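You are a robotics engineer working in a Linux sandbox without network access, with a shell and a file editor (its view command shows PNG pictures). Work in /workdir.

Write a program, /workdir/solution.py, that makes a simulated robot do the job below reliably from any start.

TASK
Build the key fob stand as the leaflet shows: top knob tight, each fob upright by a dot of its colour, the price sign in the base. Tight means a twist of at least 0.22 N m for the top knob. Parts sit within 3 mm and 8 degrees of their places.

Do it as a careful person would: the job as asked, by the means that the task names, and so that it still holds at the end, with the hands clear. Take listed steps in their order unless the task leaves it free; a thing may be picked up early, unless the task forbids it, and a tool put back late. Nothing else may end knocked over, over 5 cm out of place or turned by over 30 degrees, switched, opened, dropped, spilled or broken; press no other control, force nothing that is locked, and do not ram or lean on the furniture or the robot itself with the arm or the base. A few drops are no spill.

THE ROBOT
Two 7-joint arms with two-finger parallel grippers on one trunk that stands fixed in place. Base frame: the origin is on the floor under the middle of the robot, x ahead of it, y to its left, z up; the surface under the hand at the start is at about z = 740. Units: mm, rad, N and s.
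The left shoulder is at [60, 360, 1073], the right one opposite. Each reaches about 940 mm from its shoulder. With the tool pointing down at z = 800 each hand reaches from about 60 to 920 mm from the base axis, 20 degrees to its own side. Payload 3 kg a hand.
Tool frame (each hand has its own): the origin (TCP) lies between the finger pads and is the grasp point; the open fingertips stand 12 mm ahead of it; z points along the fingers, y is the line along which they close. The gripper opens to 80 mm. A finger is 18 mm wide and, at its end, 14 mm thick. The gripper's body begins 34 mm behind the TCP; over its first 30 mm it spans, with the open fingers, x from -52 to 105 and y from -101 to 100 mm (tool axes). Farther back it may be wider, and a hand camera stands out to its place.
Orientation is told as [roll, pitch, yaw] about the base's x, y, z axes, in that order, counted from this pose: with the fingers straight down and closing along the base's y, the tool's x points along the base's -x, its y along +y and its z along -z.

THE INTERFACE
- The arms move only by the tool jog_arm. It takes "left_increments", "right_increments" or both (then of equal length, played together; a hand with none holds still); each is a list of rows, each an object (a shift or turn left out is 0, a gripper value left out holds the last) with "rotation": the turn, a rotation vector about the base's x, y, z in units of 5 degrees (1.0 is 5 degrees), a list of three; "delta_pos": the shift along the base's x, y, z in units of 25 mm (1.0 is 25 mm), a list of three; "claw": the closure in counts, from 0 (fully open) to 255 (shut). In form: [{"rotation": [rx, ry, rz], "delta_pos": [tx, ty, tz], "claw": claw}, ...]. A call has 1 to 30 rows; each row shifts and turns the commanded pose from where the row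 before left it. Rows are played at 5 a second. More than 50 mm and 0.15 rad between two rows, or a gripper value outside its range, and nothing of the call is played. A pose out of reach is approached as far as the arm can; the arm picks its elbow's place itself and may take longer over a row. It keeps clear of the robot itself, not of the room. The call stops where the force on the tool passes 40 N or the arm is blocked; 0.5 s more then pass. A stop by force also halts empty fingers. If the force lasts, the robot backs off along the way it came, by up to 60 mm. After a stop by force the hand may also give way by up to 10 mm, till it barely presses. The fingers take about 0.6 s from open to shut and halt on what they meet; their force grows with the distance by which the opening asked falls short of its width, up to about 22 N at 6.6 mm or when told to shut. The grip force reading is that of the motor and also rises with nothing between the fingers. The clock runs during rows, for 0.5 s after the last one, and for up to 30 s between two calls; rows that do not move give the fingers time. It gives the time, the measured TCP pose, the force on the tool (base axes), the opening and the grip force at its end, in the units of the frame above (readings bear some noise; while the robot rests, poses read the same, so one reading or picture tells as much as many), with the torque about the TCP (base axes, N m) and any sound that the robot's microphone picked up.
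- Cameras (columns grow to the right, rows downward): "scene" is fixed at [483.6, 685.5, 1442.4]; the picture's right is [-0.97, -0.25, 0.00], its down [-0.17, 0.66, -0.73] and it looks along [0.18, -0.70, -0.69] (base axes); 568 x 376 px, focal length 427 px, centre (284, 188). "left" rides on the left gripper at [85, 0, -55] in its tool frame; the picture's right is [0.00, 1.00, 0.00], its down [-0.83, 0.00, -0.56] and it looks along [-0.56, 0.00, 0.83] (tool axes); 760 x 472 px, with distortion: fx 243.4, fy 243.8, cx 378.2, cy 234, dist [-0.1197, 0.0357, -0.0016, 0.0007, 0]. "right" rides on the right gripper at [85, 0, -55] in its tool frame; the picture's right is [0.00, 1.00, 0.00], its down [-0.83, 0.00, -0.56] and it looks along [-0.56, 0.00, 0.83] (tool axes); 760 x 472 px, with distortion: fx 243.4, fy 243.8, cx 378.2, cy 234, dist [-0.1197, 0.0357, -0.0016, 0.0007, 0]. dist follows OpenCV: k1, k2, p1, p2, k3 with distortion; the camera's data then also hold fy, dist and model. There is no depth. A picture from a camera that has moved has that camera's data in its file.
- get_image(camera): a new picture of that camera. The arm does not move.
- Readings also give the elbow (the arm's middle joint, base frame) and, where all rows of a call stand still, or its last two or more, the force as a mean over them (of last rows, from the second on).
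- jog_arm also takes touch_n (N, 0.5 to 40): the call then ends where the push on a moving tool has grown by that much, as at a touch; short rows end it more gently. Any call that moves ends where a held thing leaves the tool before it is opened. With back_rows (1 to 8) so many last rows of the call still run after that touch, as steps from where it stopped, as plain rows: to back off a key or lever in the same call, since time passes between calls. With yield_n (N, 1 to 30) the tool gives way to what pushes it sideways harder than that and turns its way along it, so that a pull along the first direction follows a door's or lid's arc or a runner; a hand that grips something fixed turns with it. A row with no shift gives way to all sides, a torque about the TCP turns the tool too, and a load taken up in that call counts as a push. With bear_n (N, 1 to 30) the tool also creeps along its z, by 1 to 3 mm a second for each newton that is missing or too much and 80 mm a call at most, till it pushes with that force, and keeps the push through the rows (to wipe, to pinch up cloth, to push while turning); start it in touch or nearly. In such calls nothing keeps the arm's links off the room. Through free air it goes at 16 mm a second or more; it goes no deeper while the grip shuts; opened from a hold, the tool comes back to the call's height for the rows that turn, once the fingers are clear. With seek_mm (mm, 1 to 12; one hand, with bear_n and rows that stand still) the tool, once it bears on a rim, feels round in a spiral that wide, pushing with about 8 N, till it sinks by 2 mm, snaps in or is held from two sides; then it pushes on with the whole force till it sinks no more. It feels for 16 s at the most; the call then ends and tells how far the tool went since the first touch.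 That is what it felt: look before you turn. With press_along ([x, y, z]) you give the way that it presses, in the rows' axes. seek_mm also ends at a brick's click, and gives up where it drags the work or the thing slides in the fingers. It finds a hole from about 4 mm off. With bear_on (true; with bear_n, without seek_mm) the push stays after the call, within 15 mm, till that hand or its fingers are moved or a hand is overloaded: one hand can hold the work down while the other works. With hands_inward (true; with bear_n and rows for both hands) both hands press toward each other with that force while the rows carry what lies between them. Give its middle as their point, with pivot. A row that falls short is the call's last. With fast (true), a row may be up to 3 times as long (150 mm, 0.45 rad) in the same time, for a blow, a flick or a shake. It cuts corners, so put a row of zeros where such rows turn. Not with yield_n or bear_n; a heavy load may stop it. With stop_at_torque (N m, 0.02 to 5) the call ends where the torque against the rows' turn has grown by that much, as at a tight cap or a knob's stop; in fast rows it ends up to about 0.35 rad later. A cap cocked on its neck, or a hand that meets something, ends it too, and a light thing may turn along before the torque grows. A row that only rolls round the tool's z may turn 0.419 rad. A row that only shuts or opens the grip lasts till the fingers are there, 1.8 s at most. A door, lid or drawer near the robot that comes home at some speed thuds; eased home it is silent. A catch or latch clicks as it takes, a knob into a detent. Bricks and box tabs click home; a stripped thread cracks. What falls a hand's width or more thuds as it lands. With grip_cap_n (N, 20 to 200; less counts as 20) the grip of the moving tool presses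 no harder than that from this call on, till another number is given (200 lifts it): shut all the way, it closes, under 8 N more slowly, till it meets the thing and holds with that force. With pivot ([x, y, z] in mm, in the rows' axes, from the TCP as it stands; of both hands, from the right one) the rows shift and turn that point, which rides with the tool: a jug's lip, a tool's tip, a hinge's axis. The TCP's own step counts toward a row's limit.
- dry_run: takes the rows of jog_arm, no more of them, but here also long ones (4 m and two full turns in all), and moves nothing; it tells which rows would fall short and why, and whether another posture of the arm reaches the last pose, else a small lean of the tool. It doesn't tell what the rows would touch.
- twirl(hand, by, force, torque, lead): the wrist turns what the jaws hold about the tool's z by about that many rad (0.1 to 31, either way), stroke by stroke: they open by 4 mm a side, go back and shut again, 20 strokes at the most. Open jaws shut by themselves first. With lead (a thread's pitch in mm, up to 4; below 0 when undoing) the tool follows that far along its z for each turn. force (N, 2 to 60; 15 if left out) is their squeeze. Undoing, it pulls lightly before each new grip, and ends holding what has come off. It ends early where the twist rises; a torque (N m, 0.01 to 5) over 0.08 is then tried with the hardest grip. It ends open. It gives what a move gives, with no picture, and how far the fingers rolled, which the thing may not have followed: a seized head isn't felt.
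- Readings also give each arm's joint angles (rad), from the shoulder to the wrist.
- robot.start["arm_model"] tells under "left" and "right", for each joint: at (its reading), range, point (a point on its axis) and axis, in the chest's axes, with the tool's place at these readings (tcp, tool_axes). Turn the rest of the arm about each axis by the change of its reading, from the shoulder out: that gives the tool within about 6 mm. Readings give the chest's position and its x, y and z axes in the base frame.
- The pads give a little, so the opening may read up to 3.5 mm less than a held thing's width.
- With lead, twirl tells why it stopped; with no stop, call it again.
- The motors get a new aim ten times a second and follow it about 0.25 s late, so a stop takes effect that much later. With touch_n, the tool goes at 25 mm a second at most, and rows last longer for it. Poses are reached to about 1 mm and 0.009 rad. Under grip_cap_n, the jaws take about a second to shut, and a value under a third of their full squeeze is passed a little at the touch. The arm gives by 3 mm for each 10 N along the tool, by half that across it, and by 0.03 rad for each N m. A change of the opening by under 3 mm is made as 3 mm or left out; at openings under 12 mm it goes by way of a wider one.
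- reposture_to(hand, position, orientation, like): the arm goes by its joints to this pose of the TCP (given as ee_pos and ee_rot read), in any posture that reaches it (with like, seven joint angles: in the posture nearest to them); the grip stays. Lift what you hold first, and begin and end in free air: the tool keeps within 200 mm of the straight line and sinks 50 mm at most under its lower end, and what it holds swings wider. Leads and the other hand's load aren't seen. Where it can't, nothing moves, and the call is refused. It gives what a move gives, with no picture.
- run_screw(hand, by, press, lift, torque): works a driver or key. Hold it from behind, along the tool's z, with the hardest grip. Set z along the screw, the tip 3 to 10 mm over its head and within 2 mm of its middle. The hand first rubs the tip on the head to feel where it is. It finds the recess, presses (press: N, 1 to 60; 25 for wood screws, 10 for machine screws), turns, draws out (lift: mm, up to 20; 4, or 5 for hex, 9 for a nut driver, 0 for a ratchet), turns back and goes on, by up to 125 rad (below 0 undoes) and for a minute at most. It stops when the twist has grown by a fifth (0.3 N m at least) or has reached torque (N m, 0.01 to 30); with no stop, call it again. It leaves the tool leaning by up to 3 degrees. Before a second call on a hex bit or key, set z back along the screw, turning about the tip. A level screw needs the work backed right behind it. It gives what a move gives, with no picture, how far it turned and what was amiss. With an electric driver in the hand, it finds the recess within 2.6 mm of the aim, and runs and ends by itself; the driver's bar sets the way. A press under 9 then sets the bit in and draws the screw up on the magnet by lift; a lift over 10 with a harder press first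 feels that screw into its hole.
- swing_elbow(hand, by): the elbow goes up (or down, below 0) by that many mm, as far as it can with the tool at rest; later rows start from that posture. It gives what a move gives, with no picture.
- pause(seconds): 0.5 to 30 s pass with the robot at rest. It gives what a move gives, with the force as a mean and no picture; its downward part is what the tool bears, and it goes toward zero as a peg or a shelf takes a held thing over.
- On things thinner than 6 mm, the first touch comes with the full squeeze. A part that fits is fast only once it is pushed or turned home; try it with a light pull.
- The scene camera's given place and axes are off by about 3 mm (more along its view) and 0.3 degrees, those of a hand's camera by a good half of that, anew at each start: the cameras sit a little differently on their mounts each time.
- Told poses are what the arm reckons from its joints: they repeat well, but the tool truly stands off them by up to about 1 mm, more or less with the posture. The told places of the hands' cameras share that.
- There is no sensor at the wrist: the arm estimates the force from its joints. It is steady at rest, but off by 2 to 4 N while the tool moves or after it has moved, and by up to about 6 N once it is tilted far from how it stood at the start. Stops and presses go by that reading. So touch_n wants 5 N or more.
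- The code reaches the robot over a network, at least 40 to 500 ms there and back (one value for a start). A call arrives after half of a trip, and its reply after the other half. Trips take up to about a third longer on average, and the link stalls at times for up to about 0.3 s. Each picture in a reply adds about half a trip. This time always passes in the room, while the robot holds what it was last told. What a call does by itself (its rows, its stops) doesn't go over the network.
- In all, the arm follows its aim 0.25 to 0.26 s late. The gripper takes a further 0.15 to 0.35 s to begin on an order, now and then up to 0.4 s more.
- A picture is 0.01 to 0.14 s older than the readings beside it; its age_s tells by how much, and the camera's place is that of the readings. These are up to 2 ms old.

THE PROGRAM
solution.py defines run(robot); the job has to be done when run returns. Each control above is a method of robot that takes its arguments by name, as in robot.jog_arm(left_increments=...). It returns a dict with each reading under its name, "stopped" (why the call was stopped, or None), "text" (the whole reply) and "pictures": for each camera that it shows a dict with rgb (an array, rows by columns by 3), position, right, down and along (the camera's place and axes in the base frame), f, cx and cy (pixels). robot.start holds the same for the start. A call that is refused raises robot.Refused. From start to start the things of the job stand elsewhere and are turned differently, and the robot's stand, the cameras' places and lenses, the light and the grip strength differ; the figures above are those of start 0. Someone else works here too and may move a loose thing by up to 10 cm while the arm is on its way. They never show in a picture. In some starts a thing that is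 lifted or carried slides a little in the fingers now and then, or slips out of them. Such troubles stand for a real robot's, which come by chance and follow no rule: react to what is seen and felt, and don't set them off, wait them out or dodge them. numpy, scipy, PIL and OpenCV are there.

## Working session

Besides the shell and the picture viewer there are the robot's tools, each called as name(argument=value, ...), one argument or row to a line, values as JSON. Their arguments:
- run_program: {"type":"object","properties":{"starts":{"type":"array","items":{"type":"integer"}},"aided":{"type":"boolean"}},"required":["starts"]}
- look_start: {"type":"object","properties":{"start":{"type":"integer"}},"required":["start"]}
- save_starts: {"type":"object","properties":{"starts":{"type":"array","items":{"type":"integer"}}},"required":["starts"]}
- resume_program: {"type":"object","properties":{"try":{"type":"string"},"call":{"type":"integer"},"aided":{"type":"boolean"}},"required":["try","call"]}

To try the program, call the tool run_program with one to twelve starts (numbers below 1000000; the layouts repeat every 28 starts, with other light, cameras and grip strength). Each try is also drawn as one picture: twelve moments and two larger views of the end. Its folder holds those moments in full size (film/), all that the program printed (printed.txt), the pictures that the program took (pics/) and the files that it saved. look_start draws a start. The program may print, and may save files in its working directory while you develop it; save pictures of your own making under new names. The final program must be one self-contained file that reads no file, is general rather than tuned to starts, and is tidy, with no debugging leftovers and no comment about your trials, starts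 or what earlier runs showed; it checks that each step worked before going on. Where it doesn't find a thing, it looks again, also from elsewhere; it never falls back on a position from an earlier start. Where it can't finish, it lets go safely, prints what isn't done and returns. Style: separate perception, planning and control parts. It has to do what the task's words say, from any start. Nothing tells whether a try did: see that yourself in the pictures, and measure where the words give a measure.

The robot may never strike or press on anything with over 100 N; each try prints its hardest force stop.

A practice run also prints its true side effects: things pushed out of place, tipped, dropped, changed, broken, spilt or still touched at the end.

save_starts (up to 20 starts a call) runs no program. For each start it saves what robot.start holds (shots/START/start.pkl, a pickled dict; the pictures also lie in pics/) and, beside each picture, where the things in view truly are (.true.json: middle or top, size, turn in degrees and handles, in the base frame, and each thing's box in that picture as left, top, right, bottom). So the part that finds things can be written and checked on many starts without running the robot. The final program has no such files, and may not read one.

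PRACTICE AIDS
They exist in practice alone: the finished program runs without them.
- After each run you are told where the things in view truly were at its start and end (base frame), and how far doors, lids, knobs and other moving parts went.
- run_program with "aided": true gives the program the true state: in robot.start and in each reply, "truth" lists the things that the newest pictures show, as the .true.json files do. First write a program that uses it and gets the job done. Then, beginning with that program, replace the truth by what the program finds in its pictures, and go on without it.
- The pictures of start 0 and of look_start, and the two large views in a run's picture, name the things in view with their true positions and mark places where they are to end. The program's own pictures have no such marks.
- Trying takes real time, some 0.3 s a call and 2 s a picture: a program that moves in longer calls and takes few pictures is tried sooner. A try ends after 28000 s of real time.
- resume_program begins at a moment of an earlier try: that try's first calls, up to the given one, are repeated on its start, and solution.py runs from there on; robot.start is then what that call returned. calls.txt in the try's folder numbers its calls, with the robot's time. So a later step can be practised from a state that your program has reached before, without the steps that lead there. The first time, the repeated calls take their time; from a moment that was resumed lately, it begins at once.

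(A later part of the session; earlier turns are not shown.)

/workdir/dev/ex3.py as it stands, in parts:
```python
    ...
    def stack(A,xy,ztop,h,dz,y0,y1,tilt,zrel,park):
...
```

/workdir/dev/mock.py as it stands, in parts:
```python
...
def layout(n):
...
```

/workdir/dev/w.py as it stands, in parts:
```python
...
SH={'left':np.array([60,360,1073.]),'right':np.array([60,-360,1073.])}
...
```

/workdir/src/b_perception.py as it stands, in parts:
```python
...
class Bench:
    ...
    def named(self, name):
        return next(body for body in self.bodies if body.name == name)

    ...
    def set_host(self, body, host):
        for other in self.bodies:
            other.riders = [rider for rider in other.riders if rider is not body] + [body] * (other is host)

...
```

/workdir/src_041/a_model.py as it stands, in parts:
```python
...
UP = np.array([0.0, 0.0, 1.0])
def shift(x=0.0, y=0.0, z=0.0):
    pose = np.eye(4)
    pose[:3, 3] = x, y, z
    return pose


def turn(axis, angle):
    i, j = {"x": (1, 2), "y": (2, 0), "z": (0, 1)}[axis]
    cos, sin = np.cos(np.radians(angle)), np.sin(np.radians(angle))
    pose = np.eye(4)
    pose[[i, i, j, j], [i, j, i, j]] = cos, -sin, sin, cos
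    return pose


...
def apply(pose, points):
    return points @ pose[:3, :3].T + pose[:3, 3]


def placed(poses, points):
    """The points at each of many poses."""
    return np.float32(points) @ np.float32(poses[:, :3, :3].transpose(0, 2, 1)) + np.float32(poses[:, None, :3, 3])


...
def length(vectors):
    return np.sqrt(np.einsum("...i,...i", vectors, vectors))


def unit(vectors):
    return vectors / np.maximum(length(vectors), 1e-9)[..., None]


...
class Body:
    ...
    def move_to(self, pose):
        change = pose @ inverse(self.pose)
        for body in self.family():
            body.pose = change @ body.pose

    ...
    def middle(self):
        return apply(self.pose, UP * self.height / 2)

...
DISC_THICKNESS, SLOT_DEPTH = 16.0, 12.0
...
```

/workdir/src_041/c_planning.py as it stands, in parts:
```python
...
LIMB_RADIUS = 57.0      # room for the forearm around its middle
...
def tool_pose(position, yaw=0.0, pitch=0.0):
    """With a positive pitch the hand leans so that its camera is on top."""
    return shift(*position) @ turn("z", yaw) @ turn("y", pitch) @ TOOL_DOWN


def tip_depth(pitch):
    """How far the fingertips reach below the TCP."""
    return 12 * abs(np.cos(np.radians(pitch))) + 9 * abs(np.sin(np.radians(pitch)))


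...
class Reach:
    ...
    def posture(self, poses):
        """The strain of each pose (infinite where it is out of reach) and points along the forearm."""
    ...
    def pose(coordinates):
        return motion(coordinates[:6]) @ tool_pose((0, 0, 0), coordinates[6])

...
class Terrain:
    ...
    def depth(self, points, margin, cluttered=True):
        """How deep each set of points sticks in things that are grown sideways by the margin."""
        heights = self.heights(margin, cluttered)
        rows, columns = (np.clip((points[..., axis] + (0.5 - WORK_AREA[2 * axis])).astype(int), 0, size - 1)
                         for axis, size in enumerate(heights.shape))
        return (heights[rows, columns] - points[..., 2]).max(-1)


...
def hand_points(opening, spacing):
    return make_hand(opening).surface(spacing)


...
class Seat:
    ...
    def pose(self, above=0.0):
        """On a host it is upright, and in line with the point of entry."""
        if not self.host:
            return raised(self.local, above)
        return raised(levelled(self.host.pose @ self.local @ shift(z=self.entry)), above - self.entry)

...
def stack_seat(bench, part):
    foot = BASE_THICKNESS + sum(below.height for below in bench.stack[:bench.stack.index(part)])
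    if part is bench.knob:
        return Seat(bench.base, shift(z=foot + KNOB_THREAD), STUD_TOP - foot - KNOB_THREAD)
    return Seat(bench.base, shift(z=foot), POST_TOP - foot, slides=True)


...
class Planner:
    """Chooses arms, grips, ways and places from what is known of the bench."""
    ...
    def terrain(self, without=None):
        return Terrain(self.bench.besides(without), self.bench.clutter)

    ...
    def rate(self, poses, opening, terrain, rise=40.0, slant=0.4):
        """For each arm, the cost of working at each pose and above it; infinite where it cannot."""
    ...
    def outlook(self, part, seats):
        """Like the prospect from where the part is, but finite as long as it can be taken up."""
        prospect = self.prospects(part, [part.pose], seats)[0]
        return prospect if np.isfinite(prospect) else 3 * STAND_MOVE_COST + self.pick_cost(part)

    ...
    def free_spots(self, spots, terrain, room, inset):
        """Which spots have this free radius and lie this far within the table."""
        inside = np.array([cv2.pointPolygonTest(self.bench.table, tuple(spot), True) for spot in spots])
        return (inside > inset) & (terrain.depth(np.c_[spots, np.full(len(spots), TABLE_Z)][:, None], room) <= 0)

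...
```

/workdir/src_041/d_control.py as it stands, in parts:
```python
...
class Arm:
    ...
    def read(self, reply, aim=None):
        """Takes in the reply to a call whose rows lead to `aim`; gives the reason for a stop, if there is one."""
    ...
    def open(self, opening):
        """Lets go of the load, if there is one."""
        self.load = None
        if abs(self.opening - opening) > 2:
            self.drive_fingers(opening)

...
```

```bash
cd /workdir && sed -n 310,472p src/c_planning.py
```

```text
def stack_seat(bench, part):
    foot = BASE_THICKNESS + sum(below.height for below in bench.stack[:bench.stack.index(part)])
    if part is bench.knob:
        return Seat(bench.base, shift(z=foot + KNOB_THREAD), STUD_TOP - foot - KNOB_THREAD)
    return Seat(bench.base, shift(z=foot), POST_TOP - foot, slides=True)


def all_seats(bench):
    """The seats for each kind of part."""
    seats = {part.name: [stack_seat(bench, part)] for part in bench.stack}
    for colour, (tier, distance, _, first) in FOB_PLACES.items():
        slot = shift(distance, 0, DISC_THICKNESS - SLOT_DEPTH)
        seats[f"{colour} fob"] = [Seat(bench.named(tier), turn("z", angle) @ slot, SLOT_DEPTH)
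                                  for angle in range(first, 360, 90)]
    return seats | {"sign": [Seat(bench.base, SIGN_SLOT, SLOT_DEPTH)]}


class Planner:
    """Chooses arms, grips, ways and places from what is known of the bench."""

    def __init__(self, bench, shoulders):
        self.bench = bench
        self.reach = {side: Reach(shoulder) for side, shoulder in shoulders.items()}
        self.failures = []

    def terrain(self, without=None):
        return Terrain(self.bench.besides(without), self.bench.clutter)

    def avoid(self, side, pose):
        self.failures.append((side, pose, self.bench.base.pose))

    def wariness(self, side, poses):
        """The cost of poses like those that have failed while the stand stood where it is now."""
        def alike(first, second):
            return ((length(first[..., :3, 3] - second[:3, 3]) < 15)
                    & ((first[..., :3, :3] * second[:3, :3]).sum((-1, -2)) > 1 + 2 * np.cos(np.radians(10))))

        return sum(8.0 * alike(poses, pose) for one, pose, stand in self.failures
                   if one == side and alike(stand, self.bench.base.pose))

    def rate(self, poses, opening, terrain, rise=40.0, slant=0.4):
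        """For each arm, the cost of working at each pose and above it; infinite where it cannot."""
        costs = {side: np.full(poses.shape[:-2], np.inf) for side in self.reach}
        usable = (poses[..., 2, 2] < -0.4) & (np.abs(poses[..., 2, 1]) < slant)
        if not usable.any():
            return costs
        poses = poses[usable]
        hand = placed(poses, hand_points(opening, 8))
        crowding = sum(np.clip((terrain.depth(hand, margin) + 4) / 12, 0, 1) * weight
                       for margin, weight in ((4, 4.0), (12, 1.5), (25, 0.7)))
        crowding[terrain.depth(hand, 0, False) >= 0] = np.inf
        in_table = TABLE_Z - hand[..., 2].min(1)
        close = np.isfinite(crowding) & (terrain.depth(hand, 4, False) > np.maximum(in_table + 0.1, -4))
        overlap = terrain.depth(placed(poses[close], hand_points(opening, 2.5)), 0, False)
        crowding[close] += np.where(overlap < 0, excess(overlap, -3, 2), np.inf)
        for side, reach in self.reach.items():
            strain, limb = reach.posture(poses)
            nearest = terrain.depth(limb, LIMB_RADIUS, False)
            squeeze = (np.where(nearest > -LIMB_RADIUS, np.inf, excess(nearest, -85, 15))
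                       + 2.0 * (terrain.depth(limb, 80) > -65) + 1.0 * (terrain.depth(limb, 115) > -65))
            strain = np.maximum(strain, reach.posture(raised(poses, rise))[0])
            costs[side][usable] = crowding + squeeze + strain + self.wariness(side, poses)
        return costs

    def rate_seats(self, part, hold, seats, terrain):
        """For each arm, seat and twin, the cost of letting go there; and how far the part then has to slide."""
        poses = np.array([seat.pose() for seat in seats])[:, None] @ twins(part) @ hold.pose
        drops = np.zeros(poses.shape[:2])
        for index, seat in enumerate(seats):
            if seat.slides:
                hand = placed(poses[index], hand_points(hold.opening, 6))
                drops[index] = np.maximum(terrain.depth(hand, 4, False) + 6, 0)
        poses[..., 2, 3] += drops
        engaged = drops <= np.array([[max(seat.entry - 15, 0)] for seat in seats])
        falls = np.where(engaged, excess(drops, 40, 75) * part.delicacy, np.inf)
        return {side: costs + falls for side, costs in self.rate(poses, hold.opening, terrain, 60).items()}, drops

    def transfers(self, part, seats):
        """The ways to take the part to one of the seats, the best first."""
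        terrain, turns, found = self.terrain(part), twins(part), []
        for hold in holds_for(part):
            grips = turns @ hold.pose
            picks = self.rate(part.pose @ grips, hold.opening, terrain) if hold.final or not seats[0].host else {}
            if not np.isfinite(list(picks.values())).any():
                continue
            places, drops = self.rate_seats(part, hold, seats, terrain)
            for side, (index, seat) in itertools.product(picks, enumerate(seats)):
                swings = bearing((seat.pose() @ grips)[:, :3, 1]) - bearing((part.pose @ grips)[:, None, :3, 1])
                costs = picks[side][:, None] + places[side][index] + hold.cost + seat.cost + np.abs(wrap(swings)) / 400
                pick, place = divmod(np.argmin(costs), len(turns))
                if np.isfinite(costs[pick, place]):
                    found.append(Transfer(costs[pick, place], side, part, replace(hold, pose=grips[pick]), seat,
                                          turns[place] @ inverse(turns[pick]), drops[index, place]))
        return sorted(found, key=lambda transfer: transfer.cost)

    def prospects(self, part, poses, seats):
        """The cost of taking the part from each pose to a seat; one out of reach can be brought into reach."""
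        terrain, least = self.terrain(part), np.full(len(poses), np.inf)
        for hold in (hold for hold in holds_for(part) if hold.final):
            places, _ = self.rate_seats(part, hold, seats, terrain)
            grips = np.array(poses)[:, None] @ twins(part) @ hold.pose
            for side, picks in self.rate(grips, hold.opening, terrain).items():
                least = np.minimum(least, picks.min(1) + hold.cost + min(places[side].min(), STAND_MOVE_COST))
        return least

    def pick_cost(self, part):
        """The cost of taking the part up in any way at all."""
        terrain = self.terrain(part)
        rated = [self.rate(part.pose @ twins(part) @ hold.pose, hold.opening, terrain) for hold in holds_for(part)]
        return min(costs[side].min() for costs in rated for side in costs)

    def outlook(self, part, seats):
        """Like the prospect from where the part is, but finite as long as it can be taken up."""
        prospect = self.prospects(part, [part.pose], seats)[0]
        return prospect if np.isfinite(prospect) else 3 * STAND_MOVE_COST + self.pick_cost(part)

    def relays(self, part, seats):
        """Ways to set the part down on the table so that it is easier to take on from there, the best first."""
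        if part.flat and not part.tipped:
            return []
        stops = self.table_seats(part, resting_attitudes(part, part.tipped))
        now, *prospects = self.prospects(part, [part.pose] + [stop.pose() for stop in stops], seats)
        for stop, prospect in zip(stops, prospects):
            stop.cost = prospect if stop.steady else DEAD_END_COST / 2
        stops = sorted((stop for stop in stops if stop.cost < now - 3), key=lambda stop: stop.cost)
        return stops and (self.transfers(part, stops[:12]) or self.transfers(part, stops[::3]))

    def turnovers(self, tier):
        """Ways to right a tier, the best first: cost, arm, and how to tip it up and down."""
        terrain, found = self.terrain(tier), []
        tippings = [Tipping(tier, heading, finger) for heading in range(0, 360, 20) for finger in (-1, 1)]
        ways = np.array([one.low_way() + one.steep_way()[2::2] for one in tippings])
        ends, radius = np.array([one.tier_pose(0, 25)[:2, 3] for one in tippings]), round(tippings[0].radius)
        free = self.free_spots(ends, terrain, radius, -radius / 2)
        for side, costs in self.rate(ways, 80, terrain, 20, 0.85).items():
            rated = [(cost, one) for cost, one, room in zip(costs.max(1), tippings, free) if room and cost < np.inf]
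            found += [(first + second - abs(wrap(up.heading - down.heading)) / 200, side, up, down)
                      for (first, up), (second, down) in itertools.product(rated, rated) if up.finger != down.finger]
        return sorted(found, key=lambda way: way[0])

    def drags(self, tier, seats):
        """Ways to pull a tier with the fingertips to where it is easier to take, the best first: arm, hold and pull."""
        def ease():
            return (self.turnovers(tier) + [(np.inf,)])[0][0] if tier.overturned else self.outlook(tier, seats)

        start, radius, terrain, found = tier.pose, round(tier.solids[0].half[0]), self.terrain(tier), []
        top = apply(start, UP * DISC_THICKNESS * (not tier.overturned))
        pulls = np.array([np.outer(range(30, 200, 10), turn("z", heading)[:2, 0]) for heading in range(0, 360, 10)])
        free = [self.free_spots(top[:2] + line, terrain, radius + 4, -np.inf) for line in pulls]
        pulls = pulls[np.minimum.accumulate(free, 1)]
        pulls = pulls[self.free_spots(top[:2] + pulls, terrain, radius + 4, 20)]
        distances = np.min([length(top[:2] + pulls - reach.shoulder[:2]) for reach in self.reach.values()], 0)
        now = ease()
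        for pull in thinned(pulls, distances + 0.7 * length(pulls), 16):
            tier.move_to(shift(*pull) @ start)
            point, then = top + np.r_[unit(pull), 0] * (radius - 10) * (not tier.overturned), ease()
            presses = np.array([tool_pose(point + (tip_depth(pitch) + TIP_CLEARANCE) * UP, yaw, pitch)
                                for yaw in range(0, 360, 15) for pitch in (0, -20, 20, -30, 35, 45)])
            for side, costs in self.rate(np.array([presses, shift(*pull) @ presses]), 0, terrain).items():
                cost, press = min(zip(costs.max(0), presses), key=lambda one: one[0])
                if then < now and np.isfinite(cost):
                    hold = Hold(inverse(start) @ press, 0, shallow=True, room=0)
                    found.append((cost + then + length(pull) / 100, side, hold, pull))
```

```bash
cd /workdir && cat src/d_control.py
```

```text
# =============================================================================
# Control
# =============================================================================

ROWS_PER_CALL = 30
STRIDE = 45.0   # mm a row
TOUCH = 6.0     # N
REST_JOINTS = [-0.5, -0.6, 0.0, 2.6, 0.0, 1.1, -0.5]    # rad


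class Setback(Exception):
    """A step has not worked out. `lost` is a thing whose place is no longer known."""

    def __init__(self, reason, lost=None):
        super().__init__(reason)
        self.lost = lost


class Blocked(Setback):
    """The hand has not got to where it was to go."""


class Arm:
    """One arm with its gripper and camera. What it holds moves along with it."""

    def __init__(self, robot, side):
        self.robot, self.side = robot, side
        self.load, self.grip, self.load_width = None, None, 0.0
        self.read(robot.start)
        self.aim = self.pose
        self.camera = Camera(robot.start["pictures"][side], self.pose)
        self.shoulder = (np.array(robot.start["arm_model"][side]["point"][0]) @ robot.start["chest axes"]
                         + robot.start["chest position"])
        self.rest_pose = tool_pose((390, 540 * np.sign(self.shoulder[1]), TABLE_Z + 340))

    def read(self, reply, aim=None):
        """Takes in the reply to a call whose rows lead to `aim`; gives the reason for a stop, if there is one."""
        attitude = Rotation.from_euler("xyz", reply[f"{self.side}_ee_rot"]).as_rotvec(degrees=True)
        self.pose = motion(np.r_[reply[f"{self.side}_ee_pos"], attitude]) @ TOOL_DOWN
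        self.opening, self.twist = reply[f"{self.side}_width"], reply[f"{self.side}_wrist_torque"][2]
        joints = np.degrees(reply[f"{self.side}_joint angles"])
        self.swivel, self.bent_over = abs(joints[2]), abs(joints[4]) > 90 and joints[5] < 0
        stopped = reply["stopped"] or ""
        if aim is None or stopped and "row's line" not in stopped:
            aim = self.pose
        elif stopped:
            along = unit(aim[:3, 3] - self.aim[:3, 3])
            aim = shift(*along * (along @ (self.pose[:3, 3] - aim[:3, 3]))) @ aim
        # Rows count from the commanded pose, which is not told. The measured pose scatters around it.
        offset, spin = step_between(np.eye(4), inverse(aim) @ self.pose)
        self.aim = aim @ motion(np.r_[offset, spin] * (0.3 if self.is_at(aim, 1.5, 0.7) else 1))
        if self.load:
            self.load.move_to(self.pose @ inverse(self.grip))
            if self.opening < self.load_width - 4:
                lost, self.load = self.load, None
                raise Setback(f"the {lost.name} has slipped from the fingers", lost)
        return stopped

    def is_at(self, pose, distance=4.0, angle=2.5):
        offset, spin = step_between(self.pose, pose)
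        return length(offset) < distance and length(spin) < angle

    def call(self, control, **arguments):
        try:
            return getattr(self.robot, control)(**arguments)
        except self.robot.Refused as refusal:
            raise Setback(f"the robot refuses {control} ({refusal})") from refusal

    def picture(self):
        return self.call("get_image", camera=self.side)["pictures"][self.side], self.opening

    def look(self):
        return self.camera.view(*self.picture())

    def rows(self, poses, **extra):
        steps = [step_between(*pair) for pair in zip([self.aim, *poses], poses)]
        rows = [{"delta_pos": (offset / 25).tolist(), "rotation": (spin / 5).tolist()} for offset, spin in steps]
        return {f"{self.side}_increments": [row | extra for row in rows]}

    def play(self, poses, **options):
        """Sends a row for each pose; gives the reason for a stop, if there is one."""
        while poses:
            poses = self.path(poses[:1], 49, swing=8.4)[:-1] + poses
            batch, poses = poses[:ROWS_PER_CALL], poses[ROWS_PER_CALL:]
            stopped = self.read(self.call("jog_arm", **self.rows(batch), **options), batch[-1])
            if stopped or not self.is_at(batch[-1], 30, 10):
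                return stopped or "out of reach"
        return ""

    def drive_fingers(self, opening):
        self.read(self.call("jog_arm", **self.rows([self.aim], claw=round(255 * (1 - opening / 80)))), self.aim)

    def unwind(self):
        """Brings the elbow, which creeps aside in the course of work, upright again at the rest pose."""
        self.read(self.call("reposture_to", hand=self.side, position=self.rest_pose[:3, 3].tolist(),
                            orientation=[0, 0, 0], like=REST_JOINTS))

    def path(self, corners, stride, **options):
        return [pose for pair in zip([self.aim, *corners], corners)
                for pose in Reach(self.shoulder).between(*pair, stride, **options)]

    def can_follow(self, corners):
        poses = self.path(corners, 50, swing=12)
        poses = poses[::-(len(poses) // ROWS_PER_CALL + 1)][::-1]
        return not poses or "fall short" not in self.call("dry_run", **self.rows(poses))["text"]

    def follow(self, poses):
        """Goes through free air, a row for each pose."""
        stopped = self.play(poses)
        if poses and not stopped and not self.is_at(poses[-1], 1.5, 0.7):
            stopped = self.play(self.path(poses[-1:], 10, eased=True))
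        if stopped or poses and not self.is_at(poses[-1]):
            raise Blocked(f"the {self.side} arm has not got to its aim ({stopped or 'out of reach'})")

    def move(self, corners, stride=STRIDE, swing=7.5):
        self.follow(self.path(corners, stride, swing=swing, eased=True))

    def feel(self, pose, stride, touch=TOUCH):
        """Goes toward the pose until something is in the way; gives the height that is left."""
        for _ in range(4):
            before = self.pose[2, 3]
            stopped = self.play(self.path([pose], stride), touch_n=touch)
            left = self.pose[2, 3] - pose[2, 3]
            if not stopped or left < 1.5 or before - self.pose[2, 3] < 3:
                break
            # The force reading drifts on the way, so a touch counts once it comes twice at one place.
            self.play([raised(self.aim, 2)])
        return left

    def wipe(self, offset):
        """Moves sideways while pressing down."""
        self.play([self.aim] * 6 + self.path([shift(*offset) @ self.aim], 9), bear_n=15, press_along=[0, 0, -1])

    def open(self, opening):
        """Lets go of the load, if there is one."""
        self.load = None
        if abs(self.opening - opening) > 2:
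            self.drive_fingers(opening)

    def grasp(self, body, hold):
        """Shuts the fingers on a body; they centre it, so only offsets along their faces remain."""
        offset, spin = step_between(np.eye(4), inverse(body.pose @ hold.pose) @ self.pose)
        self.drive_fingers(0)
        if not (-3.5 < self.opening - hold.width < 1.5 if hold.final else self.opening > hold.width / 2):
            self.open(hold.opening)
            raise Blocked(f"the fingers have missed the {body.name}", body)
        self.carry(body, hold.pose @ motion(np.r_[offset, spin] * (1, 0, 1, 0, 1, 0)))

    def carry(self, body, grip):
        self.load, self.grip, self.load_width = body, grip, self.opening
        body.move_to(self.pose @ inverse(grip))

    def run_down(self, body):
        """Turns the body between the fingers along a 1 mm thread; tells whether it has met its seat."""
        stopped = self.read(self.call("twirl", hand=self.side, by=31, force=30, torque=0.2, lead=1.0))
        if "nothing" in stopped:
            raise Setback(f"the {body.name} is not between the fingers", body)
        return bool(stopped)

    def wring(self, pose, torque):
        """Turns clockwise while pressing down, which keeps the work from turning; tells whether the torque is met."""
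        idle, opening = [self.twist], self.opening
        self.move([pose])
        idle.append(self.twist)
        self.drive_fingers(0)
        self.play([self.aim] * 8, bear_n=15)
        rest, twists, met = np.median(idle + [self.twist]), [0.0] * 4, False
        while not met and len(twists) < 20:
            if self.play([self.aim @ turn("z", angle) for angle in (2, 4, 4, 4)], bear_n=15):
                break
            twists.append(self.twist - rest)
            # Weak fingers slide round before the full torque is reached, so a lasting smaller one counts too.
            met = np.mean(twists[-2:]) >= torque or np.mean(twists[-5:]) >= 0.7 * torque
        self.aim = self.pose
        self.open(opening)
        return met
```

```bash
cd /workdir && cat src/e_job.py
```

```text
# =============================================================================
# The job
# =============================================================================

PATIENCE = 14           # steps in a row that may seat nothing
KNOB_TORQUE = 0.45      # N m
SURVEY_SPOTS = {"left": ((540, 170), (700, 130), (740, 400), (540, 470)),
                "right": ((540, -130), (700, -70), (740, -330), (540, -430))}
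# Where to feel for a hole, in mm along the part's own axes. Each round begins with a fresh look.
PECKS = (((0, 0), (1, 0), (-1, 0), (0, 0.9), (0, -0.9)),
         ((0, 0), (1.8, 0), (-1.8, 0), (0.9, 0.9), (-0.9, -0.9)),
         ((0, 0), (-0.9, 0.9), (0.9, -0.9), (2.7, 0), (-2.7, 0)))


class Job:
    def __init__(self, robot):
        self.arms = {side: Arm(robot, side) for side in ("left", "right")}
        self.bench = Bench()
        self.planner = Planner(self.bench, {side: arm.shoulder for side, arm in self.arms.items()})
        self.seats = all_seats(self.bench)
        self.seated = {}        # the parts that are in place, each with its seat
        self.lost = []          # things that have to be looked for
        self.found = []         # things that have been looked for since the last part was seated
        self.ways_back = {}     # how to put back each part that has been taken up
        self.knob_tight = False

    @property
    def to_place(self):
        return [part for part in self.bench.parts if part not in self.seated]

    def free_seats(self, name):
        return [seat for seat in self.seats[name] if seat not in self.seated.values()]

    # ---- the steps of the leaflet ----

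    def build(self):
        self.survey()
        most, idle = 0, 0
        while self.to_place:
            try:
                self.recover()
                self.next_step()
            except Setback as setback:
                print(f"Trying again, as {setback}.")
                self.note_lost(setback.lost)
            most, idle = (len(self.seated), 0) if len(self.seated) > most else (most, idle + 1)
            if idle > PATIENCE:
                raise Setback("the work does not get on")

    def next_step(self):
        if self.bench.knob in self.seated and not self.knob_tight:
            return self.tighten_knob()
        for name in dict.fromkeys(part.name for part in self.to_place):
            parts = sorted((part for part in self.to_place if part.name == name), key=lambda part: not part.tipped)
            on_post = parts[0] in self.bench.stack
            actions = [self.bring, self.move_base_for if on_post else self.move_stand_for]
            if on_post and not parts[0].tipped:
                actions.reverse()
            if "tier" in name:
                actions += [self.right_tier, self.drag_tier]
            if any(action(part) for action, part in itertools.product(actions, parts)):
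                return
            if on_post:
                break
        if self.to_place:
            raise Setback(f"no arm can take the {self.to_place[0].name} to its place", self.to_place[0])

    def bring(self, part):
        """Takes a part to its seat or to a better place on the table, if an arm can."""
        seats = self.free_seats(part.name)
        transfer = self.choose(self.planner.transfers(part, seats)) or self.choose(self.planner.relays(part, seats))
        if transfer:
            with self.learning(self.arms[transfer.side], transfer.pick_pose(), transfer.place_pose()):
                self.carry_out(self.arms[transfer.side], transfer)
        return bool(transfer)

    def tighten_knob(self):
        base, knob = self.bench.base, self.bench.knob
        side, hold = self.planner.knob_grip()
        arm, pose = self.arms[side], levelled(base.pose) @ hold.pose
        self.reach_for(arm, base, hold)
        tight = any(arm.run_down(knob) and arm.wring(shift(*arm.pose[:3, 3] - pose[:3, 3]) @ pose, KNOB_TORQUE)
                    for _ in range(7))
        self.withdraw(arm)
        knob.move_to(self.seated[knob].pose(-KNOB_THREAD))
        if not tight:
            raise Setback("the knob does not come tight")
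        self.confirm(arm, knob)
        self.knob_tight = True

    # ---- looking ----

    def survey(self):
        for height in (325, 290, 360):
            views = []
            for side, arm in self.arms.items():
                self.overhead(arm, tool_pose((*arm.pose[:2, 3], TABLE_Z + height)))
                self.overhead(arm, arm.rest_pose)
            for side, arm in self.arms.items():
                shots = []
                for spot in SURVEY_SPOTS[side]:
                    self.overhead(arm, tool_pose((*spot, TABLE_Z + height)))
                    shots.append(arm.picture())
                self.overhead(arm, arm.rest_pose)
                arm.camera.calibrate(shots)
                views += [arm.camera.view(*shot) for shot in shots]
            missing = self.bench.survey(views)
            if not missing:
                return
        raise Setback("these are not to be seen: " + ", ".join(thing.name for thing in missing))

    def views_of(self, point, above):
        """Pictures of a point from one side after the other."""
        sides = sorted(self.arms, key=lambda side: length(self.arms[side].shoulder - point))
        for side, aside in itertools.product(sides, (0, 60, -60, 120, -120)):
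            arm, pose = self.arms[side], self.planner.viewpoint(side, point, aside, 30, above)
            if self.can_travel(arm, pose):
                self.travel(arm, pose)
                arm.open(80)
                yield arm.look()

    def find(self, body):
        """Looks for a body around the place where it last was, and then from close by."""
        views, around = [], np.r_[body.middle[:2], TABLE_Z]
        for view in self.views_of(around, 170):
            views.append(view)
            if len(views) >= 2 and self.bench.search(body, views, around, 200 + 40 * len(views)):
                closer = list(itertools.islice(self.views_of(body.middle, 90), 3)) if body.tipped else []
                if not closer or self.bench.search(body, closer, body.middle, 60):
                    return
        raise Setback(f"the {body.name} is not to be seen")

    def measure(self, arm, body):
        """Measures a body from where the hand is."""
        view, whole = arm.look(), self.bench.whole_of(body)
        if not self.bench.refine(whole, [view]):
            raise Setback(f"the {whole.name} is not where it was", whole)
        # What sits on another thing may be hidden by its neighbours; it is known well enough from that thing.
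        if body is not whole and not self.bench.refine(body, [view]) and body.tipped:
            raise Setback(f"the {body.name} is not where it was", body)
        return view

    def confirm(self, arm, part):
        """Makes sure that a part sits where it was put."""
        if part in self.bench.stack:
            self.travel(arm, self.planner.viewpoint(arm.side, part.middle))
        views = itertools.chain([arm.look()], itertools.islice(self.views_of(part.middle, 120), 2))
        if not any(self.bench.sits(part, view) for view in views):
            raise Setback(f"the {part.name} does not sit in its place", part)

    # ---- after a setback ----

    @contextmanager
    def learning(self, arm, pick, place):
        """Where the hand is blocked at one of these poses, the planner is told to try another way next time."""
        try:
            yield
        except Blocked:
            self.planner.avoid(arm.side, place if arm.load else pick)
            raise

    def note_lost(self, body):
        for one in (self.bench.whole_of(body), body) if body else ():
            if one not in self.lost:
                self.lost.append(one)

    def recover(self):
        self.free_hands()
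        while self.lost:
            body = self.lost[0]
            self.find(body)
            self.found.append(self.lost.pop(0))
            self.seated.pop(body, None)
            for seat in self.free_seats(body.name) if body in self.bench.parts else ():
                if seat.holds(body):
                    self.seated[body] = seat
                    self.bench.set_host(body, seat.host)
        self.knob_tight &= self.bench.knob in self.seated

    def free_hands(self):
        """Puts what a hand holds back where it came from or, failing that, on a free spot."""
        for arm in self.arms.values():
            transfer = self.ways_back.pop(arm.load, None)
            if arm.load in self.bench.parts and not transfer:
                self.note_lost(arm.load)
                transfer = self.planner.way_down(arm.side, arm.load, Hold(arm.grip, round(arm.load_width)))
            if transfer:
                with self.learning(arm, arm.aim, transfer.place_pose()):
                    arm.follow(self.planner.carry_route(transfer, arm.aim))
                    self.insert(arm, transfer)
        self.lower_loads()

    def lower_loads(self):
        """Sets what a hand holds straight down on whatever is under it."""
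        for arm in self.arms.values():
            if arm.load:
                self.note_lost(arm.load)
                arm.feel(raised(arm.aim, TABLE_Z - 4 - arm.load.surface(8)[:, 2].min()), 4, 14)
                arm.open(min(arm.opening + FINGER_ROOM, 80))
                self.withdraw(arm)

    # ---- moving about ----

    def overhead(self, arm, pose):
        if not arm.is_at(pose):
            arm.move([pose])

    def route(self, arm, pose):
        return self.planner.route(arm.side, arm.aim, pose, arm.opening)

    def make_way_for(self, arm):
        """Sends the other arm to rest, and this one too if it has got into an awkward posture."""
        for other in sorted(self.arms.values(), key=lambda other: other is arm):
            if other is not arm or other.swivel > 55 or other.bent_over:
                self.send_to_rest(other)

    def send_to_rest(self, arm):
        """With its wrist bent over backwards, an arm has to go to some other pose high up, and on by its joints."""
        detours = [tool_pose((*spot, arm.rest_pose[2, 3]), 0, pitch)
                   for pitch in (-60, -45, 0) for spot in (arm.pose[:2, 3], *SURVEY_SPOTS[arm.side])]
        ways = (self.route(arm, pose) for pose in [arm.rest_pose, *detours])
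        way = [] if arm.is_at(arm.rest_pose) else next(filter(arm.can_follow, ways), None)
        if way is None:
            raise Blocked(f"the {arm.side} arm finds no way up")
        arm.move(way)
        if arm.swivel > 22 or not arm.is_at(arm.rest_pose):
            arm.unwind()

    def travel(self, arm, pose):
        self.make_way_for(arm)
        arm.move(self.route(arm, pose))

    def can_travel(self, arm, pose, *further):
        self.make_way_for(arm)
        return arm.can_follow([*self.route(arm, pose), *further])

    def withdraw(self, arm):
        arm.move([self.planner.hover(arm.aim, round(arm.opening))], 15)

    # ---- handling the parts ----

    def choose(self, transfers):
        """The first of these transfers that the robot says it can follow."""
        for transfer in transfers[:12]:
            arm, pick = self.arms[transfer.side], transfer.pick_pose()
            way = self.planner.carry_route(transfer, raised(pick, self.planner.lift(transfer.part)))
            if self.can_travel(arm, pick) and self.can_travel(arm, pick, *way, transfer.place_pose()):
                return transfer
        return None

    def carry_out(self, arm, transfer):
        part, seat = transfer.part, transfer.seat
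        if transfer.hides_seat:
            self.travel(arm, transfer.ready_pose())
            self.measure(arm, seat.host)
        self.reach_for(arm, part, transfer.hold)
        lifted = raised(arm.aim, self.planner.lift(part))
        way = self.planner.carry_route(transfer, lifted)
        self.ways_back[part] = self.planner.way_back(transfer)
        arm.grasp(part, transfer.hold)
        self.bench.set_host(part, None)
        arm.move([lifted], 6)
        arm.follow(way)
        self.insert(arm, transfer)
        if seat.host:
            self.confirm(arm, part)
            self.seated[part], self.found = seat, []
        elif not seat.steady:
            self.note_lost(part)

    def reach_for(self, arm, body, hold):
        """Brings the open fingers around a body, after a look at it from just above."""
        self.travel(arm, self.planner.hover(body.pose @ hold.pose, hold.opening))
        arm.open(hold.opening)
        gone = [part for part in self.bench.missing(self.measure(arm, body)) if part not in self.found]
        if gone:
            raise Setback(f"the {gone[0].name} has been moved", gone[0])
        pose = (body.pose if body.tipped else levelled(body.pose)) @ hold.pose
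        arm.move([raised(pose, arm.aim[2, 3] - pose[2, 3])])
        if hold.shallow:
            left = arm.feel(raised(pose, -3), 1.5) - 3
            body.move_to(raised(body.pose, left + TIP_CLEARANCE))
            arm.move([raised(arm.aim, TIP_CLEARANCE)])
        else:
            left = arm.feel(pose, 5, 9)
        if left > 3:
            self.withdraw(arm)
            raise Blocked(f"something is in the way of the fingers at the {body.name}", body)

    def take_aim(self, arm, transfer):
        """Measures the seat, if the load leaves it in view, and how the load sits in the fingers."""
        part = transfer.part
        view = arm.look() if transfer.hides_seat else self.measure(arm, transfer.seat.host)
        grip = self.bench.grip_seen(part, view, arm.grip)
        if grip is None:
            self.ways_back.pop(part, None)
            raise Setback(f"the {part.name} has shifted in the fingers")
        arm.carry(part, grip)

    def engage(self, arm, transfer):
        """Lowers the load, feeling about for the hole if need be; gives the tool's pose for the seated part."""
        seat = transfer.seat
        for pecks in PECKS:
            if seat.host:
                self.take_aim(arm, transfer)
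            ready, rim = arm.aim, 0.0
            for peck in pecks:
                seated = seat.pose() @ transfer.twin @ shift(*peck) @ arm.grip
                arm.move([raised(seated, arm.aim[2, 3] - seated[2, 3])])
                left = arm.feel(raised(seated, seat.entry - 12 if seat.slides else -3),
                                1.5 if transfer.hold.shallow else 3)
                if left < max(7, min(rim - 3, 11)) or not seat.entry:
                    return seated
                rim = left
                arm.play([raised(arm.aim, 4)])
            arm.move([ready], 6)
        raise Blocked(f"the {transfer.part.name} does not go into its place", transfer.part)

    def insert(self, arm, transfer):
        """Sets the load in its seat and lets go."""
        part, seat = transfer.part, transfer.seat
        seated = self.engage(arm, transfer)
        if seat.slides:
            arm.feel(raised(seated, transfer.drop), 5, 9)
        arm.open(transfer.hold.opening)
        part.move_to(righted(part, seat.pose() @ transfer.twin))
        self.bench.set_host(part, seat.host)
        self.withdraw(arm)

    # ---- tiers whose hubs are out of reach ----

    def drag_tier(self, tier):
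        """Presses the shut fingers on a tier and pulls it to a better place, if there is one."""
        for side, hold, pull in self.planner.drags(tier, self.free_seats(tier.name))[:12]:
            arm, press = self.arms[side], tier.pose @ hold.pose
            if self.can_travel(arm, press, shift(*pull) @ press):
                with self.learning(arm, press, press):
                    self.reach_for(arm, tier, hold)
                self.note_lost(tier)
                tier.move_to(shift(*pull) @ tier.pose)
                arm.wipe(pull)
                self.withdraw(arm)
                return True
        return False

    def right_tier(self, tier):
        """Turns a tier over where it lies, if it is upside down and there is room."""
        for _, side, up, down in self.planner.turnovers(tier)[:60:3] if tier.overturned else ():
            arm, way = self.arms[side], up.low_way() + up.steep_way()[-1:] + down.low_way()[::-1]
            if self.can_travel(arm, *way):
                with self.learning(arm, way[0], way[-1]):
                    self.reach_for(arm, tier, Hold(inverse(tier.pose) @ way[0], 80, shallow=True))
                    self.note_lost(tier)
                    self.turn_over(arm, tier, up, down)
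                return True
        return False

    def turn_over(self, arm, tier, up, down):
        """Stands a tier on its edge, takes a deeper hold of it, and lets it down on its other face."""
        rim, hold = (Hold(down.grip(depth), DISC_THICKNESS) for depth in (4, 24))
        transfer = Transfer(0, arm.side, tier, hold, Seat(None, down.tier_pose(down.PINCH_ANGLES[0])), np.eye(4))
        low_way, steep_way, way_out, end = up.low_way(), up.steep_way(), down.low_way()[::-1], down.tier_pose(0)
        arm.follow(arm.path([raised(pose, 1) for pose in low_way], 5))
        tier.move_to(arm.pose @ inverse(rim.pose))
        arm.grasp(tier, rim)
        arm.follow(arm.path(steep_way, 8))
        arm.open(DISC_THICKNESS + 6)
        arm.feel(tier.pose @ hold.pose, 4)
        arm.grasp(tier, hold)
        arm.move([raised(arm.aim, self.planner.lift(tier))], 6)
        arm.follow(self.planner.carry_route(transfer, arm.aim))
        arm.feel(raised(transfer.place_pose(), -3), 3)
        arm.open(80)
        arm.follow(arm.path([raised(pose, 3) for pose in way_out[1:]], 5))
        tier.move_to(end)
        self.withdraw(arm)

    # ---- handling the stand ----

    def move_base_for(self, part):
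        """Moves the base by its post, if that makes the rest of the stack easier."""
        base, stack = self.bench.base, self.bench.stack
        spot = self.planner.better_spot(stack[stack.index(part):])
        if spot is None:
            return False
        goal = shift(*(spot - base.pose[:2, 3])) @ base.pose
        for side, grip in self.planner.post_grips(goal)[:12]:
            if self.can_travel(self.arms[side], base.pose @ grip, goal @ grip):
                self.shift_stand(self.arms[side], Hold(grip, base.grip_width), goal)
                return True
        return False

    def move_stand_for(self, part):
        """Moves and turns the stand by its knob, if that brings the part or its seat within reach."""
        base = self.bench.base
        names = dict.fromkeys(other.name for other in [part, *self.to_place])
        goal = self.planner.stand_goal(part, [self.free_seats(name) for name in names])
        if goal is not None:
            clockwise = wrap(bearing(base.pose[:3, 0]) - bearing(goal[:3, 0]) - 170) + 170
            side, hold = self.planner.knob_grip(clockwise, goal[:2, 3])
            self.shift_stand(self.arms[side], hold, goal)
        return goal is not None

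    def shift_stand(self, arm, hold, goal):
        """Lifts the stand a little and sets it down at the goal."""
        base = self.bench.base
        self.reach_for(arm, base, hold)
        height = arm.pose[2, 3]
        arm.grasp(base, hold)
        end = goal @ arm.grip
        end = raised(end, height - end[2, 3])
        arm.move([raised(arm.aim, STAND_LIFT + 3), raised(end, STAND_LIFT + 3)], 10, 5)
        arm.feel(raised(end, -3), 3, 14)
        arm.open(hold.opening)
        base.move_to(goal)
        self.withdraw(arm)
        self.travel(arm, self.planner.viewpoint(arm.side, base.middle))
        self.measure(arm, base)

    def finish(self):
        """Lets go of everything and takes the hands clear."""
        for step in (self.free_hands, self.lower_loads, *[lambda: self.make_way_for(None)] * 2):
            try:
                step()
            except Setback as setback:
                print(f"On the way out, {setback}.")


def run(robot):
    job = Job(robot)
    try:
        job.build()
    except Setback as setback:
        print(f"Stopped, as {setback}.")
    job.finish()
    undone = [f"{part.name} not in place" for part in job.to_place] + ["knob not tight"] * (not job.knob_tight)
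    print("Not done: " + ", ".join(undone) + "." if undone else "The key fob stand is built.")
```

```bash
cd /workdir && cat dev/mc.py && tail -30 tmp/mc.txt && cat dev/ed.py && ls tmp/*.py | head -30
```

```text
__name__='x'
exec(open('/workdir/dev/mock.py').read())
print=builtins.print
rng=np.random.default_rng(0); tot={}; bad={}
for n in range(28):
    B=layout(n)
    if B is None: continue
    P=Planner(B,SH); out=[]
    for part in B.stack:
        start=part.pose; T=P.terrain(part); R=round(part.solids[0].half[0]); k=0
        for _ in range(60):
            a=rng.uniform(0,2*np.pi); d=rng.uniform(50,100)*np.array([np.cos(a),np.sin(a)]); xy=start[:2,3]+d
            if not P.free_spots(xy[None],Terrain(B.besides(part),[]),R+15,-1e9)[0] or xy[0]<520+R: continue
            part.move_to(shift(*d)@start); k+=1; tot[part.name]=tot.get(part.name,0)+1
            if not np.isfinite(P.pick_cost(part)) and not ('tier' in part.name and P.drags(part,[stack_seat(B,part)])):
                bad[part.name]=bad.get(part.name,0)+1; out.append((part.name,xy.round().tolist(),round(min(length(xy-s[:2]) for s in SH.values()))))
            if k>=10: break
        part.move_to(stack_seat(B,part).pose()); B.set_host(part,B.base)
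    print(n,out,flush=True)
print(tot,bad)
0 []
1 []
2 []
3 []
4 [('small tier', [917.0, -38.0], 915), ('small tier', [916.0, -52.0], 910), ('small tier', [875.0, -10.0], 887)]
5 [('large tier', [1002.0, 99.0], 977), ('small tier', [950.0, -252.0], 896), ('small tier', [951.0, -318.0], 892), ('small tier', [954.0, -287.0], 897), ('small tier', [966.0, -254.0], 912), ('small tier', [958.0, -222.0], 909), ('small tier', [949.0, -248.0], 896), ('small tier', [964.0, -254.0], 910)]
6 [('long sleeve', [957.0, 57.0], 947), ('long sleeve', [978.0, 211.0], 931), ('long sleeve', [991.0, 176.0], 949), ('long sleeve', [977.0, 195.0], 932), ('long sleeve', [937.0, 197.0], 892), ('small tier', [918.0, -36.0], 917), ('small tier', [912.0, -54.0], 906), ('small tier', [926.0, -42.0], 923), ('small tier', [917.0, -62.0], 908)]
7 [('small tier', [927.0, -5.0], 937), ('small tier', [928.0, -29.0], 930)]
8 [('small tier', [977.0, -174.0], 936)]
9 [('long sleeve', [919.0, 100.0], 897)]
10 [('small tier', [993.0, -101.0], 969), ('small tier', [995.0, -97.0], 972), ('small tier', [981.0, -141.0], 946), ('small tier', [965.0, -137.0], 932), ('small tier', [996.0, -121.0], 966), ('small tier', [977.0, -103.0], 953), ('small tier', [973.0, -160.0], 934)]
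11 []
12 []
13 [('small tier', [904.0, -21.0], 909), ('small tier', [921.0, -4.0], 931), ('small tier', [927.0, -9.0], 935)]
14 []
15 [('small tier', [990.0, -191.0], 945), ('small tier', [987.0, -208.0], 940), ('small tier', [982.0, -232.0], 931), ('small tier', [985.0, -241.0], 933), ('small tier', [1000.0, -175.0], 958)]
16 [('small tier', [881.0, -3.0], 895), ('small tier', [874.0, 1.0], 890), ('small tier', [907.0, 55.0], 901)]
17 []
18 [('small tier', [952.0, -60.0], 942), ('small tier', [937.0, -117.0], 910), ('small tier', [931.0, -62.0], 921), ('small tier', [933.0, -119.0], 906), ('small tier', [919.0, -43.0], 915), ('small tier', [947.0, -45.0], 942), ('orange sleeve', [931.0, 227.0], 882), ('orange sleeve', [892.0, 214.0], 845)]
19 []
20 [('small tier', [926.0, -129.0], 896)]
21 [('small tier', [939.0, -260.0], 885), ('small tier', [949.0, -225.0], 899), ('small tier', [949.0, -274.0], 893), ('small tier', [936.0, -239.0], 884), ('orange sleeve', [916.0, 53.0], 909), ('orange sleeve', [976.0, -7.0], 981), ('orange sleeve', [912.0, 91.0], 893), ('orange sleeve', [919.0, 101.0], 897)]
22 [('orange sleeve', [879.0, 241.0], 828), ('orange sleeve', [850.0, 137.0], 821), ('orange sleeve', [834.0, 132.0], 807), ('orange sleeve', [868.0, 258.0], 815), ('orange sleeve', [829.0, 150.0], 797), ('orange sleeve', [839.0, 146.0], 808), ('orange sleeve', [881.0, 149.0], 848), ('orange sleeve', [834.0, 127.0], 809)]
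23 []
24 [('small tier', [942.0, 29.0], 942), ('small tier', [950.0, 15.0], 954), ('small tier', [925.0, 11.0], 933), ('small tier', [927.0, 30.0], 928), ('small tier', [937.0, 2.0], 947), ('small tier', [948.0, -12.0], 954), ('small tier', [944.0, 11.0], 951), ('small tier', [958.0, 13.0], 963), ('small tier', [949.0, 86.0], 930), ('small tier', [927.0, 49.0], 921)]
25 []
26 []
27 []
{'short sleeve': 255, 'large tier': 280, 'long sleeve': 253, 'small tier': 270, 'orange sleeve': 264, 'knob': 260} {'small tier': 56, 'large tier': 1, 'long sleeve': 6, 'orange sleeve': 14}
import glob
def sub(old,new,count=1):
    hits=[f for f in sorted(glob.glob('/workdir/src/*.py')) if old in open(f).read()]
    assert len(hits)==1,(len(hits),old[:80])
    s=open(hits[0]).read(); assert count is None or s.count(old)==count,(s.count(old),old[:80])
    open(hits[0],'w').write(s.replace(old,new))
def between(a,b,new):
    """replace from a up to (not including) b"""
    hits=[f for f in sorted(glob.glob('/workdir/src/*.py')) if a in open(f).read()]
    assert len(hits)==1,(len(hits),a)
    s=open(hits[0]).read(); assert s.count(a)==1,a; i=s.index(a); j=s.index(b,i+len(a)) if b else len(s)
    open(hits[0],'w').write(s[:i]+new+s[j:])
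tmp/e1.py
tmp/g.py
tmp/m.py
tmp/q.py
tmp/resume.py
tmp/t.py
tmp/t1.py
tmp/v.py
```

```bash
cd /workdir && cat > tmp/d1.py <<'EOF'
__name__='x'
exec(open('/workdir/dev/mock.py').read())
print=builtins.print
cases=[(4,875,-10),(5,950,-252),(16,881,-3),(18,937,-117),(21,939,-260),(13,904,-21),(24,942,29),(10,993,-101)]
for n,x,y in cases:
    B=layout(n); P=Planner(B,SH)
    tier=B.named('small tier')
    for part in B.stack[:3]:
        part.move_to(stack_seat(B,part).pose()); B.set_host(part,B.base)
    old=tier.pose[:2,3].copy()
    tier.move_to(shift(*(np.array([x,y])-old))@tier.pose)
    T=P.terrain(tier); R=round(tier.solids[0].half[0]); top=apply(tier.pose,UP*DISC_THICKNESS)
    print(n,(x,y),'old',old.round(),'R',R,'now',P.outlook(tier,[stack_seat(B,tier)]),'base',B.base.pose[:2,3].round(),'rack',B.rack.middle.round())
    for side,reach in P.reach.items():
        u=unit((reach.shoulder-top)*(1,1,0))
        row=[]
        for pitch in (0,20,35,45,55,62,-20,-30,-40):
            presses=np.array([tool_pose(top+u*(R-10)+(tip_depth(pitch)+.5)*UP,yaw,pitch) for yaw in range(0,360,15)])
            st,limb=reach.posture(presses)
            hand=T.depth(placed(presses,hand_points(0,8)),0,False)
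            lim=T.depth(limb,LIMB_RADIUS,False)
            row.append((pitch,int(np.isfinite(st).sum()),int((np.isfinite(st)&(hand<0)).sum()),int((np.isfinite(st)&(hand<0)&(lim<-LIMB_RADIUS)).sum()),round(float(P.rate(presses,0,T)[side].min()),1)))
        print('  ',side,round(length((top-reach.shoulder)[:2])),row)
    pulls = np.array([np.outer(range(30, 200, 10), turn("z", heading)[:2, 0]) for heading in range(0, 360, 10)])
    free = [P.free_spots(top[:2] + line, T, R + 4, -np.inf) for line in pulls]
    pulls = pulls[np.minimum.accumulate(free, 1)]
    print('   pulls',len(pulls),end=' ')
    pulls = pulls[P.free_spots(top[:2] + pulls, T, R + 4, 20)] if len(pulls) else pulls
    print(len(pulls))
EOF
timeout 550 python3 tmp/d1.py
```

```text
4 (875, -10) old [838. -63.] R 56 now inf base [769. 122.] rack [ 677. -143.  747.]
   left 895 [(0, 0, 0, 0, inf), (20, 3, 0, 0, inf), (35, 5, 0, 0, inf), (45, 7, 0, 0, inf), (55, 8, 0, 0, inf), (62, 8, 0, 0, inf), (-20, 4, 0, 0, inf), (-30, 6, 0, 0, inf), (-40, 8, 0, 0, inf)]
   right 887 [(0, 0, 0, 0, inf), (20, 4, 0, 0, inf), (35, 6, 1, 1, 3.8), (45, 8, 3, 3, 1.6), (55, 8, 0, 0, inf), (62, 8, 0, 0, inf), (-20, 6, 2, 2, 3.0), (-30, 8, 2, 2, 3.0), (-40, 8, 0, 0, inf)]
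   pulls 186 42
5 (950, -252) old [ 878. -256.] R 56 now inf base [846. -85.] rack [ 715. -301.  747.]
   left 1080 [(0, 0, 0, 0, inf), (20, 0, 0, 0, inf), (35, 0, 0, 0, inf), (45, 0, 0, 0, inf), (55, 0, 0, 0, inf), (62, 0, 0, 0, inf), (-20, 0, 0, 0, inf), (-30, 0, 0, 0, inf), (-40, 0, 0, 0, inf)]
   right 897 [(0, 0, 0, 0, inf), (20, 3, 0, 0, inf), (35, 4, 0, 0, inf), (45, 7, 1, 1, 5.2), (55, 8, 0, 0, inf), (62, 8, 0, 0, inf), (-20, 4, 1, 1, inf), (-30, 6, 2, 2, 2.1), (-40, 8, 0, 0, inf)]
   pulls 71 25
16 (881, -3) old [817.  62.] R 56 now inf base [755. 229.] rack [635. -36. 747.]
   left 898 [(0, 0, 0, 0, inf), (20, 2, 2, 2, 2.6), (35, 4, 4, 4, 2.1), (45, 6, 5, 2, 6.7), (55, 8, 4, 0, inf), (62, 7, 0, 0, inf), (-20, 2, 2, 2, 2.3), (-30, 6, 5, 5, 1.2), (-40, 7, 0, 0, inf)]
   right 895 [(0, 0, 0, 0, inf), (20, 3, 3, 3, 2.3), (35, 5, 4, 4, 2.8), (45, 7, 3, 0, inf), (55, 8, 1, 0, inf), (62, 7, 0, 0, inf), (-20, 4, 4, 4, 2.7), (-30, 6, 4, 4, 3.0), (-40, 8, 0, 0, inf)]
   pulls 189 38
18 (937, -117) old [855. -76.] R 56 now inf base [807. 103.] rack [ 678. -131.  747.]
   left 998 [(0, 0, 0, 0, inf), (20, 0, 0, 0, inf), (35, 0, 0, 0, inf), (45, 0, 0, 0, inf), (55, 0, 0, 0, inf), (62, 0, 0, 0, inf), (-20, 0, 0, 0, inf), (-30, 0, 0, 0, inf), (-40, 0, 0, 0, inf)]
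   right 910 [(0, 0, 0, 0, inf), (20, 0, 0, 0, inf), (35, 3, 2, 2, 3.5), (45, 6, 2, 0, inf), (55, 6, 1, 0, inf), (62, 7, 0, 0, inf), (-20, 0, 0, 0, inf), (-30, 5, 4, 4, 2.4), (-40, 5, 0, 0, inf)]
   pulls 140 24
21 (939, -260) old [ 864. -260.] R 56 now inf base [ 820. -104.] rack [ 682. -325.  747.]
   left 1076 [(0, 0, 0, 0, inf), (20, 0, 0, 0, inf), (35, 0, 0, 0, inf), (45, 0, 0, 0, inf), (55, 0, 0, 0, inf), (62, 0, 0, 0, inf), (-20, 0, 0, 0, inf), (-30, 0, 0, 0, inf), (-40, 0, 0, 0, inf)]
   right 885 [(0, 0, 0, 0, inf), (20, 4, 1, 1, 9.3), (35, 5, 3, 3, 4.2), (45, 7, 2, 2, 7.1), (55, 8, 2, 2, 6.8), (62, 8, 1, 1, 10.9), (-20, 6, 1, 1, 9.4), (-30, 8, 1, 1, 7.0), (-40, 8, 0, 0, inf)]
   pulls 0 0
13 (904, -21) old [843. -50.] R 56 now inf base [758. 114.] rack [ 643. -135.  747.]
   left 926 [(0, 0, 0, 0, inf), (20, 0, 0, 0, inf), (35, 2, 0, 0, inf), (45, 3, 0, 0, inf), (55, 4, 0, 0, inf), (62, 4, 0, 0, inf), (-20, 0, 0, 0, inf), (-30, 0, 0, 0, inf), (-40, 4, 0, 0, inf)]
   right 910 [(0, 0, 0, 0, inf), (20, 0, 0, 0, inf), (35, 4, 1, 1, 8.8), (45, 4, 1, 1, 2.7), (55, 6, 2, 2, 1.9), (62, 5, 1, 1, 6.8), (-20, 0, 0, 0, inf), (-30, 4, 1, 1, 8.3), (-40, 6, 0, 0, inf)]
   pulls 207 46
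24 (942, 29) old [872.  32.] R 56 now inf base [805. 188.] rack [713. -53. 747.]
   left 942 [(0, 0, 0, 0, inf), (20, 0, 0, 0, inf), (35, 0, 0, 0, inf), (45, 0, 0, 0, inf), (55, 0, 0, 0, inf), (62, 0, 0, 0, inf), (-20, 0, 0, 0, inf), (-30, 0, 0, 0, inf), (-40, 0, 0, 0, inf)]
   right 964 [(0, 0, 0, 0, inf), (20, 0, 0, 0, inf), (35, 0, 0, 0, inf), (45, 0, 0, 0, inf), (55, 0, 0, 0, inf), (62, 0, 0, 0, inf), (-20, 0, 0, 0, inf), (-30, 0, 0, 0, inf), (-40, 0, 0, 0, inf)]
   pulls 231 30
10 (993, -101) old [ 910. -127.] R 56 now inf base [888.  58.] rack [ 743. -191.  747.]
   left 1041 [(0, 0, 0, 0, inf), (20, 0, 0, 0, inf), (35, 0, 0, 0, inf), (45, 0, 0, 0, inf), (55, 0, 0, 0, inf), (62, 0, 0, 0, inf), (-20, 0, 0, 0, inf), (-30, 0, 0, 0, inf), (-40, 0, 0, 0, inf)]
   right 968 [(0, 0, 0, 0, inf), (20, 0, 0, 0, inf), (35, 0, 0, 0, inf), (45, 0, 0, 0, inf), (55, 0, 0, 0, inf), (62, 0, 0, 0, inf), (-20, 0, 0, 0, inf), (-30, 0, 0, 0, inf), (-40, 0, 0, 0, inf)]
   pulls 157 26
```

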